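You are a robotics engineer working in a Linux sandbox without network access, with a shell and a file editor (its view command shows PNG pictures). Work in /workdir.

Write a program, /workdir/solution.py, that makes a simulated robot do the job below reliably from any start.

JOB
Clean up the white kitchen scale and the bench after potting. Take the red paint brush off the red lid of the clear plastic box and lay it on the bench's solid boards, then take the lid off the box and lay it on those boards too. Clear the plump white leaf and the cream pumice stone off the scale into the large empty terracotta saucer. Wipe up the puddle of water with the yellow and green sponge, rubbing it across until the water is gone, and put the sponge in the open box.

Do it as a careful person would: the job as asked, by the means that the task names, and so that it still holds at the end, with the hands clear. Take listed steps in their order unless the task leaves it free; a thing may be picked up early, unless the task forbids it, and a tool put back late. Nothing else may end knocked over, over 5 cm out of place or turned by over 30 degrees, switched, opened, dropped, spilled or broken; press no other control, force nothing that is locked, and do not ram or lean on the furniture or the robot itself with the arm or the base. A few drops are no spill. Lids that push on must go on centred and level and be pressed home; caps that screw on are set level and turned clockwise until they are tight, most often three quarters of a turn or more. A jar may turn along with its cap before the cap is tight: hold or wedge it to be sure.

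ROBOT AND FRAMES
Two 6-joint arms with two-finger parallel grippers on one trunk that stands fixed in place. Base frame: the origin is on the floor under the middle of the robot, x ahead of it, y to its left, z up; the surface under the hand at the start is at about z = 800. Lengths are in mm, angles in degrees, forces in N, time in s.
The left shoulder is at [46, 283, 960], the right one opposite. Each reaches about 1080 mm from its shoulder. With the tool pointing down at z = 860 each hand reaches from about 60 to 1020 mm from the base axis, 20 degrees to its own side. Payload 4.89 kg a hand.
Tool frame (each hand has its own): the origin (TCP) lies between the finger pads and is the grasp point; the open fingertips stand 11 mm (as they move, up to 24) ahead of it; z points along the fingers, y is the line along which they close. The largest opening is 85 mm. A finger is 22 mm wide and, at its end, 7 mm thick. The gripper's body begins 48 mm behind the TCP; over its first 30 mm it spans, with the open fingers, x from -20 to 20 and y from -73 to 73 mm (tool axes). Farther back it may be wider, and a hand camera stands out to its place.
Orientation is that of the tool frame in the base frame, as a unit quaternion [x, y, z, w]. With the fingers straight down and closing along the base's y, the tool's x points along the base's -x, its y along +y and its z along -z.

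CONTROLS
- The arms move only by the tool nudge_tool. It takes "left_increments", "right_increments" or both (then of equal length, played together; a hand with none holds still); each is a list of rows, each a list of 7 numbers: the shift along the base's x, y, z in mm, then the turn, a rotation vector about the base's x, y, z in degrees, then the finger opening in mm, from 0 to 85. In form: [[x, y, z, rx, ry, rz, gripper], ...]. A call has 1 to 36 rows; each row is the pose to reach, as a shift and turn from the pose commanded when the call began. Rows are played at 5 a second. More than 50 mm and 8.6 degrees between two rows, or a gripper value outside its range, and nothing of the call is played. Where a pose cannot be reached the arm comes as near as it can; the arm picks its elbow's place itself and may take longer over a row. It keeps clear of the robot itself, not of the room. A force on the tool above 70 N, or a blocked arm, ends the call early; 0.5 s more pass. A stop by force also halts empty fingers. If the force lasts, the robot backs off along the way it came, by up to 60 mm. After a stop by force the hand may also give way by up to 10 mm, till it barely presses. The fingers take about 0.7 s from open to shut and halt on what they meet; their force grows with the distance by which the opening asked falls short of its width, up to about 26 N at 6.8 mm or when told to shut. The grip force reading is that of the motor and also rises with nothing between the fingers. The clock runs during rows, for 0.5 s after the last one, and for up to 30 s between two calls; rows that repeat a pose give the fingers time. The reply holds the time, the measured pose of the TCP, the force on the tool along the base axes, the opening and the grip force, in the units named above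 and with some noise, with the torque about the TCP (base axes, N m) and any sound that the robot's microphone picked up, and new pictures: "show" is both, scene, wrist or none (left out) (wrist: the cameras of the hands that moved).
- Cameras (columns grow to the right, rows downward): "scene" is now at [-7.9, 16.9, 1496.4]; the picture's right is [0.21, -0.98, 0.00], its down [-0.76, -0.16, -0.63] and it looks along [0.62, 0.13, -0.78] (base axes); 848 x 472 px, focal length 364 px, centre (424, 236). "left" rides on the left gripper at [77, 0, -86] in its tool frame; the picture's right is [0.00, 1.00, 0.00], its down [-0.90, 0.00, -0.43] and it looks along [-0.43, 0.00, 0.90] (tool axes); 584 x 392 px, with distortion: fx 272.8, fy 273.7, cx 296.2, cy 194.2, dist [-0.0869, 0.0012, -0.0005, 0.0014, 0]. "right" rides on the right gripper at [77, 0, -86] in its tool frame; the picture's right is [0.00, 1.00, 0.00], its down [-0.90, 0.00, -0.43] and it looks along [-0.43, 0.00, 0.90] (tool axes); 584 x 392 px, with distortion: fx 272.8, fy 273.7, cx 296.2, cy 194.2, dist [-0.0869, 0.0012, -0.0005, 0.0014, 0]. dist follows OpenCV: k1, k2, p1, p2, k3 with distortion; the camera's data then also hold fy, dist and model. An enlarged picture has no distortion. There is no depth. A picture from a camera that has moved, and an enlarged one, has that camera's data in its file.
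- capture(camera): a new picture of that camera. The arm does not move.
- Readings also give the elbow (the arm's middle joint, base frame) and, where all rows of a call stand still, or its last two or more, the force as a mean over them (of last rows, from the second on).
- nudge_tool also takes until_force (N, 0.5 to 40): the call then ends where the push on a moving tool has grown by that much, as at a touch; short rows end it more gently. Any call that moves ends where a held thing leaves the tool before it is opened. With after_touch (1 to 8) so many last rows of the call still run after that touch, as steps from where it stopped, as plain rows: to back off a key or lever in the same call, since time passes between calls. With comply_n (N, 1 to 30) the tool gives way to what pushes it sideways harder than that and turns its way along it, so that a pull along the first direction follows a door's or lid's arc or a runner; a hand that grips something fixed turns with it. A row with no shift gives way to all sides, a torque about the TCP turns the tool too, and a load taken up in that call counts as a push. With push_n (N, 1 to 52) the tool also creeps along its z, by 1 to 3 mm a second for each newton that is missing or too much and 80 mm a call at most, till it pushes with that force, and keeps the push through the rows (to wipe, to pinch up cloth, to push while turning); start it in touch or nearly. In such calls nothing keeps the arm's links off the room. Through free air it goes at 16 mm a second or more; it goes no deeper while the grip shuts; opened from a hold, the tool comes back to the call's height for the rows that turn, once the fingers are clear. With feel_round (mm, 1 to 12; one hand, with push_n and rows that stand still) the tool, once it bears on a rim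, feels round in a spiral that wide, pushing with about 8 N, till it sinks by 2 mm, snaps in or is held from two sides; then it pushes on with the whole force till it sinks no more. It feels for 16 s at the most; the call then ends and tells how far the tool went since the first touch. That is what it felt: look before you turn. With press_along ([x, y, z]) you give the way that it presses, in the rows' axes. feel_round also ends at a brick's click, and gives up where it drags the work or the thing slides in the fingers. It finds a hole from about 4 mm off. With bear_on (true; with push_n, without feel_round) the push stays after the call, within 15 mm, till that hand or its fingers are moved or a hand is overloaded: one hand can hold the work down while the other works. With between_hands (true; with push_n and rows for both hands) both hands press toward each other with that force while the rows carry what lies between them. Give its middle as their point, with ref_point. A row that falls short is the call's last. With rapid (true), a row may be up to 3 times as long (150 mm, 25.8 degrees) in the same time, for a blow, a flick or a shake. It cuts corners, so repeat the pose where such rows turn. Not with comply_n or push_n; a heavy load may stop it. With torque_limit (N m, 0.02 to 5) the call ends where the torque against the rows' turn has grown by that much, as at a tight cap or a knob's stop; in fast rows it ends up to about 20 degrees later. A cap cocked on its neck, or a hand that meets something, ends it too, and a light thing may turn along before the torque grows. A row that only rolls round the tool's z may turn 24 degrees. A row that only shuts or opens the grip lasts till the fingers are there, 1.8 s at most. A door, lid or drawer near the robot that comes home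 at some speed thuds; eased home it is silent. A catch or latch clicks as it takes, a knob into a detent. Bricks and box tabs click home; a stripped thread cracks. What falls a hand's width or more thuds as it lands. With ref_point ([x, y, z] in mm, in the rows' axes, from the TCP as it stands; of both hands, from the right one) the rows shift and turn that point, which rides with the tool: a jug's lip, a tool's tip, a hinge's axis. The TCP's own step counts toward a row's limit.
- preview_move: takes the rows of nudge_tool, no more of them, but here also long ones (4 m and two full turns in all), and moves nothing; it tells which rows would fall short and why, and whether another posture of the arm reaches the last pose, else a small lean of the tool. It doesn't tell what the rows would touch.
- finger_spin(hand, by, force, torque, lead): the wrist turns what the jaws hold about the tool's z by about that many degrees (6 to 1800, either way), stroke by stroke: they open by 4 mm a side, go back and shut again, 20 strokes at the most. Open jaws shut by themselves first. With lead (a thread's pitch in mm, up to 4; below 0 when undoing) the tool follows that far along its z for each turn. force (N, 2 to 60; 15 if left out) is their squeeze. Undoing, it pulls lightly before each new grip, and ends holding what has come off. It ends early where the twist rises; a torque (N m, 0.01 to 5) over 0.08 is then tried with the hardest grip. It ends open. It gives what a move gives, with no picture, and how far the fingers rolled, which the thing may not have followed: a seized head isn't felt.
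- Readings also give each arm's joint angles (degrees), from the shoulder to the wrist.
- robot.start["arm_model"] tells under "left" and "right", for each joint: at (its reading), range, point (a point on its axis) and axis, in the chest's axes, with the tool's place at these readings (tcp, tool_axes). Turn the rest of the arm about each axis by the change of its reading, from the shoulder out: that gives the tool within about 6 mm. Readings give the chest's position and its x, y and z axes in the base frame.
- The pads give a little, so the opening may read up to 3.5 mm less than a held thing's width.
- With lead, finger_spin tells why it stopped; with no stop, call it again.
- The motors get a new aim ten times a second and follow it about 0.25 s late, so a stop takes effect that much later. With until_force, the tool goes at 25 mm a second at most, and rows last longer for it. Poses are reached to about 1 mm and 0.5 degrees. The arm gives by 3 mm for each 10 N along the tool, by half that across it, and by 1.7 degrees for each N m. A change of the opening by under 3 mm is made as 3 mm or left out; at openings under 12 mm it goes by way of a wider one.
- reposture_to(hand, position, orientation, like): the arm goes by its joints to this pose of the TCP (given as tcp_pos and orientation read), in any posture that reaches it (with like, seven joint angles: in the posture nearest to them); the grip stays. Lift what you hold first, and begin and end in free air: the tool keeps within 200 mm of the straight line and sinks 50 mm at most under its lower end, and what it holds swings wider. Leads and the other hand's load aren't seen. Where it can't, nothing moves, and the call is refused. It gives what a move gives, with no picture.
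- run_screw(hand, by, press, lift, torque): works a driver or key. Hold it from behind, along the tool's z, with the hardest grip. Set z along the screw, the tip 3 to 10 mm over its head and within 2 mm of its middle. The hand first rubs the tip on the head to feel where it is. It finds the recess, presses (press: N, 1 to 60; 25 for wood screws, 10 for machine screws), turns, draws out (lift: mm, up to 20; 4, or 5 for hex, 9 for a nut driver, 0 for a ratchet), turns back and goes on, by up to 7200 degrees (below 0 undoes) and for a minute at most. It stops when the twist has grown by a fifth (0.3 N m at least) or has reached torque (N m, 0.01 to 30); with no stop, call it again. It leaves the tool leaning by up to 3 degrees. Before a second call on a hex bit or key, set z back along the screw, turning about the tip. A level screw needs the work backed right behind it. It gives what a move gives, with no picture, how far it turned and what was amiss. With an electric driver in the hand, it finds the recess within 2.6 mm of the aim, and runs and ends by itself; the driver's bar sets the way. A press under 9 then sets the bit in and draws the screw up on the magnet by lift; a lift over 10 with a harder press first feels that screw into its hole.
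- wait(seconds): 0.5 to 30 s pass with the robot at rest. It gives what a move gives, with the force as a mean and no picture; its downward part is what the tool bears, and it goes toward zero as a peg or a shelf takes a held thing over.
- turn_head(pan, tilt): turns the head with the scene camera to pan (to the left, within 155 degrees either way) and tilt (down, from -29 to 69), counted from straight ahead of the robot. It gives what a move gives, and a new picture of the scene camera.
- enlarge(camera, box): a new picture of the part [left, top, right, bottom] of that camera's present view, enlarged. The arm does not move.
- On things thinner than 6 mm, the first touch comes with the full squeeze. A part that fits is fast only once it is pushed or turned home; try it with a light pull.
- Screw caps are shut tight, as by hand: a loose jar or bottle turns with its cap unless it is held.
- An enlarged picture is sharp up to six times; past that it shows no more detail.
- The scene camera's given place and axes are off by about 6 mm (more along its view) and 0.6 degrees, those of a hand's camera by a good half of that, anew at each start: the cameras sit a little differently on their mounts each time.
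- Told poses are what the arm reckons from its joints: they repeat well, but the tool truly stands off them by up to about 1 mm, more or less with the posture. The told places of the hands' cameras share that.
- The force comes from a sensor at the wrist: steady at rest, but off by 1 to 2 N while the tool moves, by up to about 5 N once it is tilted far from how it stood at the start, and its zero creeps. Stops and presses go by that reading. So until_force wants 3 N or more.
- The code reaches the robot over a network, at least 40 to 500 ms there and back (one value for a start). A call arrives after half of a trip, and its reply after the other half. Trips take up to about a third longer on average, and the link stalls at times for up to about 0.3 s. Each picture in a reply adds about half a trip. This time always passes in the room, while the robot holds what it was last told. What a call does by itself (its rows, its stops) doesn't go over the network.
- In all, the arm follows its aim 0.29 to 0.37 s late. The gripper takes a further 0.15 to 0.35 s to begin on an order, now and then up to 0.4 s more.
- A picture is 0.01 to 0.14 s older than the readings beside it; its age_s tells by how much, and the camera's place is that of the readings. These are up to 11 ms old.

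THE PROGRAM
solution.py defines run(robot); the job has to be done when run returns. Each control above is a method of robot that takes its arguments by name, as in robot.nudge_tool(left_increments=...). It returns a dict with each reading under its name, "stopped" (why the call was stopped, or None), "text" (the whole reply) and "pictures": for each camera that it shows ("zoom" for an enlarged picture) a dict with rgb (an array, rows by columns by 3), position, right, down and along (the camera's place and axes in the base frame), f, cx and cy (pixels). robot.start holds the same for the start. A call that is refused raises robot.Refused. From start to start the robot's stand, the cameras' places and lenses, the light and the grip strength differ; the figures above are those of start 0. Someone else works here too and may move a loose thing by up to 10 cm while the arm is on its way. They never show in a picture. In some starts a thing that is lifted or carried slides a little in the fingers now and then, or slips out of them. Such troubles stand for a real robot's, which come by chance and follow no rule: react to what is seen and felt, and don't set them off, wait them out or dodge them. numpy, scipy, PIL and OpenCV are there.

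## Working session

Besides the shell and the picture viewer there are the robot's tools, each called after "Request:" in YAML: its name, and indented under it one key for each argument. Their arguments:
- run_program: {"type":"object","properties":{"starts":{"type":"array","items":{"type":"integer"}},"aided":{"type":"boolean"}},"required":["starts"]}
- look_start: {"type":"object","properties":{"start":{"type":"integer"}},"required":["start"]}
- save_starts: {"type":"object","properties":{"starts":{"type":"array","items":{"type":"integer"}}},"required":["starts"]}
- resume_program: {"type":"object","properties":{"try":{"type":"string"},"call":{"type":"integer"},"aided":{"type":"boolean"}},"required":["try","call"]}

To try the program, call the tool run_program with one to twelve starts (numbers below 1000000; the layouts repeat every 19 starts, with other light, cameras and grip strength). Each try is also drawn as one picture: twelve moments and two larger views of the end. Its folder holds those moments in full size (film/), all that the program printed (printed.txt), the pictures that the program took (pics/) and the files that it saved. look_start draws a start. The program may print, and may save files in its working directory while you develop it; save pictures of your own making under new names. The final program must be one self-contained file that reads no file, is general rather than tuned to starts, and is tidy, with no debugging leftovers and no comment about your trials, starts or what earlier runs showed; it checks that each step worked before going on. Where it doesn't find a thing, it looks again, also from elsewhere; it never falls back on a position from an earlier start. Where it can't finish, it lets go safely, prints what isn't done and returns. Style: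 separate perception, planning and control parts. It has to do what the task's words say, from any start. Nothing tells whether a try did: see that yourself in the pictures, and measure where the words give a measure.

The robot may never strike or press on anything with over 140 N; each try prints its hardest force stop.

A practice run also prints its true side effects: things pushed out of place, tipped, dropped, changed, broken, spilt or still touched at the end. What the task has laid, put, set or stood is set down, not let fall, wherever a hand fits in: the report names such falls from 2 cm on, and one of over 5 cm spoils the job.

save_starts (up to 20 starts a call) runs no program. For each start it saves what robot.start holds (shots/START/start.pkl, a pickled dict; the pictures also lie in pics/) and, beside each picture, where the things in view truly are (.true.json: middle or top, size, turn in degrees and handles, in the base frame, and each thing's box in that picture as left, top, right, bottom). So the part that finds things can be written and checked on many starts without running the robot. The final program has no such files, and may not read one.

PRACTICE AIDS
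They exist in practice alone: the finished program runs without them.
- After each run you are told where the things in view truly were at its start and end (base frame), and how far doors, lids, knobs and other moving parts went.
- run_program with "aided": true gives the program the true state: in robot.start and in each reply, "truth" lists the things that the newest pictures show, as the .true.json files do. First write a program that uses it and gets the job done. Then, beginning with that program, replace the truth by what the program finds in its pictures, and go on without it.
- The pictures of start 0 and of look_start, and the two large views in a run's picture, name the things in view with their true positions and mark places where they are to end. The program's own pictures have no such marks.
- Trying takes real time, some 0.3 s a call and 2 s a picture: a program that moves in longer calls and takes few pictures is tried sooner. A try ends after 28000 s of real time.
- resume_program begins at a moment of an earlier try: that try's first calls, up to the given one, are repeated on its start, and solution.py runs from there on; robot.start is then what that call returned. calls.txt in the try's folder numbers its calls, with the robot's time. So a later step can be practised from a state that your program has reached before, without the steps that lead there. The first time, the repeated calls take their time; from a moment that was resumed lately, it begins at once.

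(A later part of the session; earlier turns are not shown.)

Request:
run_program:
  starts: [1,2,3,4,5,6,7,8]
  aided: true

```text
start 1: the program ran to its end; ended at 355 s after 175 calls; force stops 0; side effects: none; picture: runs/018_start1/film.png
truly, at the start (base frame, mm): paint brush middle [667.0, -265.0, 872.0], turned 11.0 degrees; potting bench top [760.0, -250.0, 800.0], turned -90.0 degrees; cuttings box middle [650.0, -250.0, 830.0], turned 1.0 degrees; cocoon plant leaf middle [691.0, 205.0, 823.0], turned -90.0 degrees; pot saucer middle [890.0, 170.0, 810.0], turned -90.0 degrees; pumice stone middle [692.0, 133.0, 829.0], turned -88.0 degrees; sponge middle [670.0, -50.0, 816.0]; lid middle [650.0, -250.0, 859.0], turned 1.0 degrees; kitchen scale tare button middle [584.0, 115.0, 819.0], slid to -0.0 (shut 0.0, open 2.0); kitchen scale middle [670.0, 170.0, 809.0], turned -90.0 degrees; cream glazed pot middle [875.0, -635.0, 858.0], turned -90.0 degrees; tool drawer middle [716.0, -250.0, 705.0], slid to 0.0 (shut 0.0, open 320.0); sprung prong of the tweezer spoon middle [676.0, -772.0, 805.0], turned to -0.0 degrees (shut 0.0, open 15.0); lid middle [900.0, 305.0, 894.0], turned -90.0 degrees
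truly, at the end (base frame, mm): paint brush middle [659.0, -510.0, 806.0], turned 11.0 degrees; potting bench top [760.0, -250.0, 800.0], turned -90.0 degrees; cuttings box middle [651.0, -250.0, 830.0], turned 1.0 degrees; cocoon plant leaf middle [911.0, 169.0, 810.0], turned 1.0 degrees; pot saucer middle [890.0, 170.0, 810.0], turned -90.0 degrees; pumice stone middle [865.0, 172.0, 816.0], turned -109.0 degrees; sponge middle [645.0, -250.0, 820.0]; lid middle [659.0, -391.0, 813.0], turned 0.0 degrees; kitchen scale tare button middle [584.0, 115.0, 819.0], slid to -0.0 (shut 0.0, open 2.0); kitchen scale middle [670.0, 170.0, 809.0], turned -90.0 degrees
truly, parts that move: kitchen scale tare button slides from 0 (shut) to 2 (open) mm: -0 at the start, -0 to -0 on the way, -0 at the end; tool drawer slides from 0 (shut) to 320 (open) mm: 0 at the start, 0 to 0 on the way, 0 at the end; sprung prong of the tweezer spoon turns from 0 (shut) to 15 (open) degrees: -0 at the start, -0 to -0 on the way, -0 at the end; label drawer slides from 0 (shut) to 320 (open) mm: 0 at the start, 0 to 0 on the way, 0 at the end; cloth drawer slides from 0 (shut) to 320 (open) mm: 0 at the start, 0 to 0 on the way, 0 at the end
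The job is done.

start 2: the program ran to its end; ended at 235 s after 103 calls; force stops 0; side effects: sponge was laid on the spill, not wiped over it; picture: runs/018_start2/film.png
truly, at the start (base frame, mm): paint brush middle [667.0, -315.0, 872.0], turned 11.0 degrees; potting bench top [760.0, -300.0, 800.0], turned -90.0 degrees; cuttings box middle [650.0, -300.0, 830.0], turned 1.0 degrees; cocoon plant leaf middle [691.0, 155.0, 823.0], turned -90.0 degrees; pot saucer middle [890.0, 120.0, 810.0], turned -90.0 degrees; pumice stone middle [692.0, 83.0, 829.0], turned -88.0 degrees; sponge middle [670.0, -100.0, 816.0]; lid middle [650.0, -300.0, 859.0], turned 1.0 degrees; kitchen scale tare button middle [584.0, 65.0, 819.0], slid to -0.0 (shut 0.0, open 2.0); kitchen scale middle [670.0, 120.0, 809.0], turned -90.0 degrees; lid middle [900.0, 255.0, 894.0], turned -90.0 degrees
truly, at the end (base frame, mm): paint brush middle [660.0, -560.0, 806.0], turned 12.0 degrees; potting bench top [760.0, -300.0, 800.0], turned -90.0 degrees; cuttings box middle [651.0, -300.0, 830.0], turned 1.0 degrees; cocoon plant leaf middle [909.0, 122.0, 810.0], turned 0.0 degrees; pot saucer middle [890.0, 120.0, 810.0], turned -90.0 degrees; pumice stone middle [692.0, 83.0, 829.0], turned -88.0 degrees; sponge middle [670.0, -100.0, 816.0]; lid middle [900.0, 255.0, 894.0], turned -90.0 degrees; fertiliser jar middle [900.0, 255.0, 849.0], turned -90.0 degrees; young cocoon plant middle [1160.0, 105.0, 909.0], turned -90.0 degrees; kitchen scale middle [670.0, 120.0, 809.0], turned -90.0 degrees; mint green pot middle [1160.0, 105.0, 849.0], turned -90.0 degrees; label drawer middle [717.0, 238.0, 705.0], slid to 0.0 (shut 0.0, open 320.0); lid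 middle [660.0, -442.0, 813.0], turned 0.0 degrees; watering can middle [1150.0, 360.0, 894.0], turned -90.0 degrees; kitchen scale tare button middle [584.0, 65.0, 819.0], slid to -0.0 (shut 0.0, open 2.0)
truly, parts that move: kitchen scale tare button slides from 0 (shut) to 2 (open) mm: -0 at the start, -0 to -0 on the way, -0 at the end; label drawer slides from 0 (shut) to 320 (open) mm: 0 at the start, 0 to 0 on the way, 0 at the end; tool drawer slides from 0 (shut) to 320 (open) mm: 0 at the start, 0 to 0 on the way, 0 at the end; sprung prong of the tweezer spoon turns from 0 (shut) to 15 (open) degrees: -0 at the start, -0 to -0 on the way, -0 at the end; cloth drawer slides from 0 (shut) to 320 (open) mm: 0 at the start, 0 to 0 on the way, 0 at the end
Setback: left hand: it did not get there.
Not done: clear the stone into the saucer; wipe up the puddle; put the sponge in the box; take the hands clear.

start 3: the program ran to its end; ended at 286 s after 136 calls; force stops 0; side effects: sponge was laid on the spill, not wiped over it; picture: runs/018_start3/film.png
truly, at the start (base frame, mm): paint brush middle [717.0, -265.0, 872.0], turned 11.0 degrees; potting bench top [810.0, -250.0, 800.0], turned -90.0 degrees; cuttings box middle [700.0, -250.0, 830.0], turned 1.0 degrees; cocoon plant leaf middle [741.0, 205.0, 823.0], turned -90.0 degrees; pot saucer middle [940.0, 170.0, 810.0], turned -90.0 degrees; pumice stone middle [742.0, 133.0, 829.0], turned -88.0 degrees; sponge middle [720.0, -50.0, 816.0]; lid middle [700.0, -250.0, 859.0], turned 1.0 degrees; kitchen scale tare button middle [634.0, 115.0, 819.0], slid to -0.0 (shut 0.0, open 2.0); kitchen scale middle [720.0, 170.0, 809.0], turned -90.0 degrees; lid middle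 [950.0, 305.0, 894.0], turned -90.0 degrees; fertiliser jar middle [950.0, 305.0, 849.0], turned -90.0 degrees; label drawer middle [767.0, 288.0, 705.0], slid to 0.0 (shut 0.0, open 320.0)
truly, at the end (base frame, mm): paint brush middle [709.0, -509.0, 806.0], turned 11.0 degrees; potting bench top [810.0, -250.0, 800.0], turned -90.0 degrees; cuttings box middle [700.0, -250.0, 830.0], turned 1.0 degrees; cocoon plant leaf middle [959.0, 167.0, 810.0], turned 0.0 degrees; pot saucer middle [940.0, 170.0, 810.0], turned -90.0 degrees; pumice stone middle [917.0, 176.0, 816.0], turned -89.0 degrees; sponge middle [720.0, -50.0, 816.0]; lid middle [950.0, 305.0, 894.0], turned -90.0 degrees; fertiliser jar middle [950.0, 305.0, 849.0], turned -90.0 degrees; kitchen scale middle [720.0, 170.0, 809.0], turned -90.0 degrees; young cocoon plant middle [1210.0, 155.0, 909.0], turned -90.0 degrees; kitchen scale tare button middle [634.0, 115.0, 819.0], slid to -0.0 (shut 0.0, open 2.0); label drawer middle [767.0, 288.0, 705.0], slid to 0.0 (shut 0.0, open 320.0); mint green pot middle [1210.0, 155.0, 849.0], turned -90.0 degrees; lid middle [707.0, -392.0, 813.0], turned 0.0 degrees; watering can middle [1200.0, 410.0, 894.0], turned -90.0 degrees
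truly, parts that move: kitchen scale tare button slides from 0 (shut) to 2 (open) mm: -0 at the start, -0 to -0 on the way, -0 at the end; label drawer slides from 0 (shut) to 320 (open) mm: 0 at the start, 0 to 0 on the way, 0 at the end; tool drawer slides from 0 (shut) to 320 (open) mm: 0 at the start, 0 to 0 on the way, 0 at the end; sprung prong of the tweezer spoon turns from 0 (shut) to 15 (open) degrees: -0 at the start, -0 to -0 on the way, -0 at the end; cloth drawer slides from 0 (shut) to 320 (open) mm: 0 at the start, 0 to 0 on the way, 0 at the end
Setback: left hand: it did not get there.
Not done: wipe up the puddle; put the sponge in the box; take the hands clear.

start 4: the program ran to its end; ended at 393 s after 176 calls; force stops 0; side effects: none; picture: runs/018_start4/film.png
truly, at the start (base frame, mm): paint brush middle [667.0, -215.0, 872.0], turned 11.0 degrees; potting bench top [760.0, -200.0, 800.0], turned -90.0 degrees; cuttings box middle [650.0, -200.0, 830.0], turned 1.0 degrees; cocoon plant leaf middle [691.0, 255.0, 823.0], turned -90.0 degrees; pot saucer middle [890.0, 220.0, 810.0], turned -90.0 degrees; pumice stone middle [692.0, 183.0, 829.0], turned -88.0 degrees; sponge middle [670.0, 0.0, 816.0]; kitchen scale tare button middle [584.0, 165.0, 819.0], slid to -0.0 (shut 0.0, open 2.0); lid middle [650.0, -200.0, 859.0], turned 1.0 degrees; kitchen scale middle [670.0, 220.0, 809.0], turned -90.0 degrees; shrivelled leaf middle [843.0, -432.0, 803.0], turned -55.0 degrees; cream glazed pot middle [875.0, -585.0, 858.0], turned -90.0 degrees; tool drawer middle [716.0, -200.0, 705.0], slid to 0.0 (shut 0.0, open 320.0); sprung prong of the tweezer spoon middle [676.0, -722.0, 805.0], turned to -0.0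 degrees (shut 0.0, open 15.0)
truly, at the end (base frame, mm): paint brush middle [659.0, -459.0, 806.0], turned 11.0 degrees; potting bench top [760.0, -200.0, 800.0], turned -90.0 degrees; cuttings box middle [650.0, -200.0, 830.0], turned 1.0 degrees; cocoon plant leaf middle [909.0, 220.0, 810.0], turned 0.0 degrees; pot saucer middle [890.0, 220.0, 810.0], turned -90.0 degrees; pumice stone middle [868.0, 221.0, 816.0], turned -136.0 degrees; sponge middle [643.0, -200.0, 820.0]; kitchen scale tare button middle [584.0, 165.0, 819.0], slid to -0.0 (shut 0.0, open 2.0); lid middle [659.0, -341.0, 813.0], turned 0.0 degrees; kitchen scale middle [670.0, 220.0, 809.0], turned -90.0 degrees; sprung prong of the tweezer spoon middle [676.0, -722.0, 805.0], turned to -0.0 degrees (shut 0.0, open 15.0)
truly, parts that move: kitchen scale tare button slides from 0 (shut) to 2 (open) mm: -0 at the start, -0 to -0 on the way, -0 at the end; tool drawer slides from 0 (shut) to 320 (open) mm: 0 at the start, 0 to 0 on the way, 0 at the end; sprung prong of the tweezer spoon turns from 0 (shut) to 15 (open) degrees: -0 at the start, -0 to -0 on the way, -0 at the end; label drawer slides from 0 (shut) to 320 (open) mm: 0 at the start, 0 to 0 on the way, 0 at the end; cloth drawer slides from 0 (shut) to 320 (open) mm: 0 at the start, 0 to 0 on the way, 0 at the end
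The job is done.

start 5: the program ran to its end; ended at 214 s after 106 calls; force stops 0; side effects: soft brush was dropped, not set down; sponge was laid on the spill, not wiped over it; paint brush was let fall 8 cm into its place; picture: runs/018_start5/film.png
truly, at the start (base frame, mm): paint brush middle [667.0, -265.0, 872.0], turned 11.0 degrees; potting bench top [760.0, -250.0, 800.0], turned -90.0 degrees; cuttings box middle [650.0, -250.0, 830.0], turned 1.0 degrees; cocoon plant leaf middle [691.0, 205.0, 823.0], turned -90.0 degrees; pot saucer middle [890.0, 170.0, 810.0], turned -90.0 degrees; pumice stone middle [692.0, 133.0, 829.0], turned -88.0 degrees; sponge middle [670.0, -50.0, 816.0]; lid middle [650.0, -250.0, 859.0], turned 1.0 degrees; kitchen scale tare button middle [584.0, 115.0, 819.0], slid to -0.0 (shut 0.0, open 2.0); kitchen scale middle [670.0, 170.0, 809.0], turned -90.0 degrees
truly, at the end (base frame, mm): paint brush middle [673.0, -344.0, 806.0], turned -1.0 degrees; potting bench top [760.0, -250.0, 800.0], turned -90.0 degrees; cuttings box middle [649.0, -250.0, 830.0], turned 2.0 degrees; cocoon plant leaf middle [691.0, 205.0, 823.0], turned -90.0 degrees; pot saucer middle [890.0, 170.0, 810.0], turned -90.0 degrees; pumice stone middle [692.0, 133.0, 829.0], turned -88.0 degrees; sponge middle [670.0, -50.0, 816.0]; lid middle [649.0, -250.0, 859.0], turned 2.0 degrees; kitchen scale tare button middle [584.0, 115.0, 819.0], slid to -0.0 (shut 0.0, open 2.0); kitchen scale middle [670.0, 170.0, 809.0], turned -90.0 degrees
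truly, parts that move: kitchen scale tare button slides from 0 (shut) to 2 (open) mm: -0 at the start, -0 to -0 on the way, -0 at the end; label drawer slides from 0 (shut) to 320 (open) mm: 0 at the start, 0 to 0 on the way, 0 at the end; tool drawer slides from 0 (shut) to 320 (open) mm: 0 at the start, 0 to 0 on the way, 0 at the end; sprung prong of the tweezer spoon turns from 0 (shut) to 15 (open) degrees: -0 at the start, -0 to -0 on the way, -0 at the end
Setback: right hand: stopped in row 7 (right hand): the held thing left the tool; the commanded pose is now the measured one.
Setback: the fingers met something on the way to the brush.
Setback: the fingers met something on the way to the brush.
Setback: the fingers met something on the way to the brush.
Setback: the fingers met something on the way to the brush.
Setback: the fingers met something on the way to the brush.
Not done: lay the brush on the boards; lay the lid on the boards; clear the leaf into the saucer; clear the stone into the saucer; wipe up the puddle; put the sponge in the box; take the hands clear.

start 6: the program ran to its end; ended at 164 s after 66 calls; force stops 0; side effects: sponge was laid on the spill, not wiped over it; picture: runs/018_start6/film.png
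truly, at the start (base frame, mm): paint brush middle [667.0, -315.0, 872.0], turned 11.0 degrees; potting bench top [760.0, -300.0, 800.0], turned -90.0 degrees; cuttings box middle [650.0, -300.0, 830.0], turned 1.0 degrees; cocoon plant leaf middle [691.0, 155.0, 823.0], turned -90.0 degrees; pot saucer middle [890.0, 120.0, 810.0], turned -90.0 degrees; pumice stone middle [692.0, 83.0, 829.0], turned -88.0 degrees; sponge middle [670.0, -100.0, 816.0]; kitchen scale tare button middle [584.0, 65.0, 819.0], slid to -0.0 (shut 0.0, open 2.0); lid middle [650.0, -300.0, 859.0], turned 1.0 degrees; kitchen scale middle [670.0, 120.0, 809.0], turned -90.0 degrees; lid middle [900.0, 255.0, 894.0], turned -90.0 degrees; shrivelled leaf middle [843.0, -532.0, 803.0], turned -55.0 degrees
truly, at the end (base frame, mm): paint brush middle [659.0, -560.0, 806.0], turned 11.0 degrees; potting bench top [760.0, -300.0, 800.0], turned -90.0 degrees; cuttings box middle [651.0, -301.0, 830.0], turned 1.0 degrees; cocoon plant leaf middle [691.0, 155.0, 823.0], turned -90.0 degrees; pot saucer middle [890.0, 120.0, 810.0], turned -90.0 degrees; pumice stone middle [692.0, 83.0, 829.0], turned -88.0 degrees; sponge middle [670.0, -100.0, 816.0]; tool drawer middle [716.0, -300.0, 705.0], slid to 0.0 (shut 0.0, open 320.0); kitchen scale tare button middle [584.0, 65.0, 819.0], slid to -0.0 (shut 0.0, open 2.0); lid middle [700.0, -678.0, 813.0], turned 0.0 degrees; shrivelled leaf middle [843.0, -532.0, 803.0], turned -55.0 degrees
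truly, parts that move: kitchen scale tare button slides from 0 (shut) to 2 (open) mm: -0 at the start, -0 to -0 on the way, -0 at the end; label drawer slides from 0 (shut) to 320 (open) mm: 0 at the start, 0 to 0 on the way, 0 at the end; tool drawer slides from 0 (shut) to 320 (open) mm: 0 at the start, 0 to 0 on the way, 0 at the end; sprung prong of the tweezer spoon turns from 0 (shut) to 15 (open) degrees: -0 at the start, -0 to -0 on the way, -0 at the end; cloth drawer slides from 0 (shut) to 320 (open) mm: 0 at the start, 0 to 0 on the way, 0 at the end
Setback: left hand: it did not get there.
Not done: lay the lid on the boards; clear the leaf into the saucer; clear the stone into the saucer; wipe up the puddle; put the sponge in the box; take the hands clear.

start 7: the program ran to its end; ended at 269 s after 139 calls; force stops 0; side effects: sponge was laid on the spill, not wiped over it; picture: runs/018_start7/film.png
truly, at the start (base frame, mm): paint brush middle [717.0, -265.0, 872.0], turned 11.0 degrees; potting bench top [810.0, -250.0, 800.0], turned -90.0 degrees; cuttings box middle [700.0, -250.0, 830.0], turned 1.0 degrees; cocoon plant leaf middle [741.0, 205.0, 823.0], turned -90.0 degrees; pot saucer middle [940.0, 170.0, 810.0], turned -90.0 degrees; pumice stone middle [742.0, 133.0, 829.0], turned -88.0 degrees; sponge middle [720.0, -50.0, 816.0]; kitchen scale tare button middle [634.0, 115.0, 819.0], slid to -0.0 (shut 0.0, open 2.0); lid middle [700.0, -250.0, 859.0], turned 1.0 degrees; kitchen scale middle [720.0, 170.0, 809.0], turned -90.0 degrees; lid middle [950.0, 305.0, 894.0], turned -90.0 degrees
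truly, at the end (base frame, mm): paint brush middle [709.0, -509.0, 806.0], turned 11.0 degrees; potting bench top [810.0, -250.0, 800.0], turned -90.0 degrees; cuttings box middle [700.0, -250.0, 830.0], turned 1.0 degrees; cocoon plant leaf middle [962.0, 172.0, 810.0], turned 3.0 degrees; pot saucer middle [940.0, 170.0, 810.0], turned -90.0 degrees; pumice stone middle [915.0, 169.0, 816.0], turned -105.0 degrees; sponge middle [720.0, -50.0, 816.0]; lid middle [950.0, 305.0, 894.0], turned -90.0 degrees; fertiliser jar middle [950.0, 305.0, 849.0], turned -90.0 degrees; kitchen scale middle [720.0, 170.0, 809.0], turned -90.0 degrees; young cocoon plant middle [1210.0, 155.0, 909.0], turned -90.0 degrees; kitchen scale tare button middle [634.0, 115.0, 819.0], slid to -0.0 (shut 0.0, open 2.0); mint green pot middle [1210.0, 155.0, 849.0], turned -90.0 degrees; label drawer middle [767.0, 288.0, 705.0], slid to 0.0 (shut 0.0, open 320.0); lid middle [709.0, -391.0, 813.0], turned 0.0 degrees; watering can middle [1200.0, 410.0, 894.0], turned -90.0 degrees
truly, parts that move: kitchen scale tare button slides from 0 (shut) to 2 (open) mm: -0 at the start, -0 to -0 on the way, -0 at the end; label drawer slides from 0 (shut) to 320 (open) mm: 0 at the start, 0 to 0 on the way, 0 at the end; tool drawer slides from 0 (shut) to 320 (open) mm: 0 at the start, 0 to 0 on the way, 0 at the end; sprung prong of the tweezer spoon turns from 0 (shut) to 15 (open) degrees: -0 at the start, -0 to -0 on the way, -0 at the end; cloth drawer slides from 0 (shut) to 320 (open) mm: 0 at the start, 0 to 0 on the way, 0 at the end
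Setback: left hand: it did not get there.
Not done: wipe up the puddle; put the sponge in the box; take the hands clear.

start 8: the program ran to its end; ended at 391 s after 175 calls; force stops 0; side effects: none; picture: runs/018_start8/film.png
truly, at the start (base frame, mm): paint brush middle [667.0, -215.0, 872.0], turned 11.0 degrees; potting bench top [760.0, -200.0, 800.0], turned -90.0 degrees; cuttings box middle [650.0, -200.0, 830.0], turned 1.0 degrees; cocoon plant leaf middle [691.0, 255.0, 823.0], turned -90.0 degrees; pot saucer middle [890.0, 220.0, 810.0], turned -90.0 degrees; pumice stone middle [692.0, 183.0, 829.0], turned -88.0 degrees; sponge middle [670.0, 0.0, 816.0]; lid middle [650.0, -200.0, 859.0], turned 1.0 degrees; kitchen scale tare button middle [584.0, 165.0, 819.0], slid to -0.0 (shut 0.0, open 2.0); kitchen scale middle [670.0, 220.0, 809.0], turned -90.0 degrees; shrivelled leaf middle [843.0, -432.0, 803.0], turned -55.0 degrees; tool drawer middle [716.0, -200.0, 705.0], slid to 0.0 (shut 0.0, open 320.0)
truly, at the end (base frame, mm): paint brush middle [659.0, -460.0, 806.0], turned 11.0 degrees; potting bench top [760.0, -200.0, 800.0], turned -90.0 degrees; cuttings box middle [650.0, -200.0, 830.0], turned 1.0 degrees; cocoon plant leaf middle [910.0, 221.0, 810.0], turned 0.0 degrees; pot saucer middle [890.0, 220.0, 810.0], turned -90.0 degrees; pumice stone middle [865.0, 220.0, 816.0], turned -93.0 degrees; sponge middle [642.0, -200.0, 820.0]; kitchen scale tare button middle [584.0, 165.0, 819.0], slid to -0.0 (shut 0.0, open 2.0); lid middle [660.0, -341.0, 813.0], turned -1.0 degrees; kitchen scale middle [670.0, 220.0, 809.0], turned -90.0 degrees; sprung prong of the tweezer spoon middle [676.0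, -722.0, 805.0], turned to -0.0 degrees (shut 0.0, open 15.0)
truly, parts that move: kitchen scale tare button slides from 0 (shut) to 2 (open) mm: -0 at the start, -0 to -0 on the way, -0 at the end; tool drawer slides from 0 (shut) to 320 (open) mm: 0 at the start, 0 to 0 on the way, 0 at the end; sprung prong of the tweezer spoon turns from 0 (shut) to 15 (open) degrees: -0 at the start, -0 to -0 on the way, -0 at the end; label drawer slides from 0 (shut) to 320 (open) mm: 0 at the start, 0 to 0 on the way, 0 at the end; cloth drawer slides from 0 (shut) to 320 (open) mm: 0 at the start, 0 to 0 on the way, 0 at the end
The job is done.
```

```bash
cd /workdir; for k in 2 3 6; do echo == $k; tail -7 runs/018_start$k/log.txt | cut -c1-260; done; echo == 5; sed -n '30,62p' runs/018_start5/log.txt | cut -c1-170; grep -E "^(2[6-9]|3[0-9]) |LOC" runs/018_start6/log.txt | tail -22 | cut -c1-120
```

```text
== 2
97 capture taken
   LOC saucer [888. 120.] yaw 0 z 800 s 0.85 err [-1.7  0. ] 0
99 t226 l 4 [908. 120. 930.] gap 85.1 gf 0.1 F [-0.1, -0.3, 0.0] 
100 capture taken
   LOC leaf [907. 122.] yaw -1 z 804 s 0.85 err [-1.7 -0. ] -1
102 t234 l 9 [908. 120. 930.] gap 85.1 gf 0.1 F [-0.4, -0.2, -0.4] left hand out of reach, approached as far as the arm can: row 1 (row 1: joint 3 at its end (1 is at the shoulder); short by 20.0 mm and 0.0 degrees)
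103 t235 l 3 [906. 120. 941.] gap 85.1 gf 0.1 F [-0.1, -0.1, -0.4] left hand out of reach, approached as far as the arm can: row 1 (row 1: joint 3 at its end (1 is at the shoulder); short by 24.0 mm and 0.0 degrees)
== 3
   LOC saucer [939. 171.] yaw 0 z 800 s 0.83 err [-1.   1.1] 0
133 t281 l 4 [914. 176. 929.] gap 85.1 gf 0.2 F [0.5, 0.2, 0.6] 
134 capture taken
   LOC stone [916. 175.] yaw 18 z 800 s 0.87 err [-1.  -0.9] 17
   LOC stone [914. 175.] yaw 20 z 804 s 0.87 err [-2.9 -1. ] 19
135 t284 l 2 [913. 176. 967.] gap 85.1 gf 0.1 F [0.8, -0.5, 0.2] left hand out of reach, approached as far as the arm can: row 2 (row 2: joint 3 at its end (1 is at the shoulder); short by 33.0 mm and 0.0 degrees)
136 t285 l 2 [911. 176. 978.] gap 85.1 gf 0.1 F [0.6, 0.2, 0.0] left hand out of reach, approached as far as the arm can: row 1 (row 1: joint 3 at its end (1 is at the shoulder); short by 23.0 mm and 0.0 degrees)
== 6
60 t151 r 5 [ 701. -719.  897.] gap 25.9 gf 0.0 F [-0.4, 0.4, 0.1] 
61 t153 l 3 [ 598. -302.  820.] gap 85.1 gf 0.1 F [3.7, -0.8, 3.4] 
62 t156 l 10 [ 517. -302.  857.] gap 85.1 gf 0.0 F [4.4, -0.4, 2.4] left hand out of reach, approached as far as the arm can: row 10 (row 10: the arm would meet the other arm; short by 11.0 mm and 0.0 degrees)
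63 t158 r 4 [ 701. -719. 1001.] gap 25.9 gf 0.2 F [-0.6, 0.6, 0.0] 
64 t160 r 8 [ 500. -450. 1099.] gap 84.7 gf 0.1 F [-0.5, 0.3, -0.1] 
65 t162 l 3 [ 517. -302.  857.] gap 85.1 gf 0.1 F [3.7, -0.5, 2.6] 
66 t164 l 10 [ 477. -303.  877.] gap 85.1 gf 0.0 F [4.3, -0.7, 2.8] left hand out of reach, approached as far as the arm can: row 5 (row 5: the arm would meet the other arm; short by 5.0 mm and 0.0 degrees)
== 5
25 t69 r 3 [ 697. -259.  911.] gap 38.5 gf 27.8 F [0.0, -0.1, -0.3] 
      true paint brush [667.0, -265.0, 872.0] -> [667.0, -265.0, 889.0] 11.0 1
26 t71 r 19 [ 694. -354.  886.] gap 16.9 gf 1.6 F [-0.1, 0.1, 0.3] stopped in row 7 (right hand): the held thing left the tool; the commanded pose is now the measured one
      true paint brush [667.0, -265.0, 889.0] -> [673.0, -344.0, 806.0] -1.0 0
27 t72 r 4 [ 694. -354. 1000.] gap 0.0 gf 23.5 F [0.1, -0.5, -0.3] 
28 t74 r 6 [ 500. -450. 1100.] gap 85.3 gf 0.0 F [-0.1, 0.0, 0.0] 
30 t77 r 9 [ 650. -250.  990.] gap 85.3 gf 0.1 F [-0.2, -0.8, 0.6] 
31 capture taken
   LOC lid [ 649. -250.] yaw 1 z 851 s 0.94 err [-0.7 -0.3] -0
33 t81 r 4 [ 697. -260.  990.] gap 85.3 gf 0.1 F [-0.1, 0.0, 0.5] 
34 capture taken
   LOC brush [ 702. -346.] yaw 0 z 800 s 0.85 err [-1.5 -1.2] 1
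36 t88 r 4 [ 703. -346.  990.] gap 85.3 gf 0.1 F [-0.1, 0.0, 0.1] 
37 capture taken
   LOC brush [ 701. -346.] yaw -0 z 800 s 0.89 err [-3.  -1.1] 1
39 t99 r 7 [ 649. -511. 1090.] gap 85.3 gf 0.1 F [0.3, 0.2, 0.0] 
40 capture taken
41 t102 r 9 [ 701. -345.  877.] gap 58.0 gf 0.0 F [0.1, -0.4, 0.5] 
42 capture taken
   LOC brush [ 703. -345.] yaw -1 z 800 s 0.86 err [-0.9 -0. ] 0
43 t106 r 2 [ 703. -344.  872.] gap 58.0 gf 0.1 F [-0.3, -0.4, 0.2] 
44 t109 r 9 [ 704. -345.  846.] gap 58.0 gf 0.0 F [0.4, -0.9, 1.3] stopped in row 7 (right hand): TOUCH
45 t110 r 5 [ 703. -344. 1000.] gap 58.0 gf 0.0 F [0.0, -0.4, 0.2] 
46 t112 r 6 [ 499. -450. 1100.] gap 85.3 gf 0.0 F [0.4, 0.1, 0.2] 
48 t115 r 9 [ 648. -250.  990.] gap 85.3 gf 0.1 F [-0.1, -0.3, 0.3] 
49 capture taken
   LOC lid [ 649. -250.] yaw 1 z 851 s 0.94 err [-0.8 -0.3] -0
51 t119 r 5 [ 702. -345.  990.] gap 85.3 gf 0.1 F [0.0, 0.1, 0.5] 
52 capture taken
   LOC brush [ 702. -346.] yaw -0 z 800 s 0.88 err [-2.4 -1.2] 1
54 t124 r 7 [ 648. -510. 1090.] gap 85.3 gf 0.0 F [0.4, 0.0, -0.5] 
55 capture taken
56 t128 r 9 [ 701. -345.  876.] gap 58.0 gf 0.2 F [0.0, -0.7, 0.2] 
   LOC scale [671. 105.] yaw -0 z 800 s 0.79 err [  0.8 -14.9] -0
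   LOC saucer [880. 102.] yaw 0 z 800 s 0.80 err [ -9.7 -18.5] 0
   LOC scale [670. 120.] yaw 0 z 800 s 0.94 err [0.1 0.1] 0
   LOC lid [ 650. -300.] yaw 1 z 851 s 0.83 err [ 0.1 -0.2] -0
   LOC brush [ 698. -310.] yaw 12 z 868 s 0.77 err [ 0.7 -1.1] 1
   LOC brush [ 696. -311.] yaw 12 z 868 s 0.90 err [-1.8 -2.1] 1
   LOC brush [ 697. -310.] yaw 11 z 868 s 0.82 err [ 0.1 -1.3] -0
26 t72 r 3 [ 698. -310.  911.] gap 38.5 gf 41.8 F [0.0, 0.1, -0.5] 
27 t77 r 19 [ 689. -554.  843.] gap 38.5 gf 41.9 F [-0.1, 0.6, -0.2] 
28 t80 r 17 [ 690. -555.  828.] gap 38.5 gf 41.8 F [-0.6, 0.2, 0.7] stopped in row 12 (right hand): TOUCH
29 t82 r 3 [ 690. -555.  828.] gap 53.3 gf 0.0 F [-0.1, 0.2, 0.1] 
30 t84 r 5 [ 690. -554.  878.] gap 53.3 gf 0.0 F [-0.4, 0.1, 0.0] 
31 t86 l 3 [ 480.  330. 1100.] gap 85.1 gf 0.2 F [-0.5, -0.4, 0.5] 
33 t88 r 5 [ 688. -553.  990.] gap 85.1 gf 0.2 F [-0.3, 0.5, 0.4] 
34 capture taken
   LOC brush [ 688. -557.] yaw 11 z 800 s 0.90 err [-1.8 -2.6] 0
36 t94 r 6 [ 650. -440. 1090.] gap 85.1 gf 0.1 F [-0.6, 0.5, 0.3] 
37 capture taken
39 t96 r 6 [ 650. -300.  990.] gap 85.1 gf 0.0 F [-0.2, 0.2, 0.0] 
   LOC lid [ 650. -301.] yaw 1 z 851 s 0.94 err [ 0.3 -0.9] -0
   LOC lid [ 651. -300.] yaw 1 z 851 s 0.63 err [ 1.  -0.3] -0
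   LOC lid [ 651. -300.] yaw 1 z 851 s 0.92 err [-0.4 -0.4] 0
```

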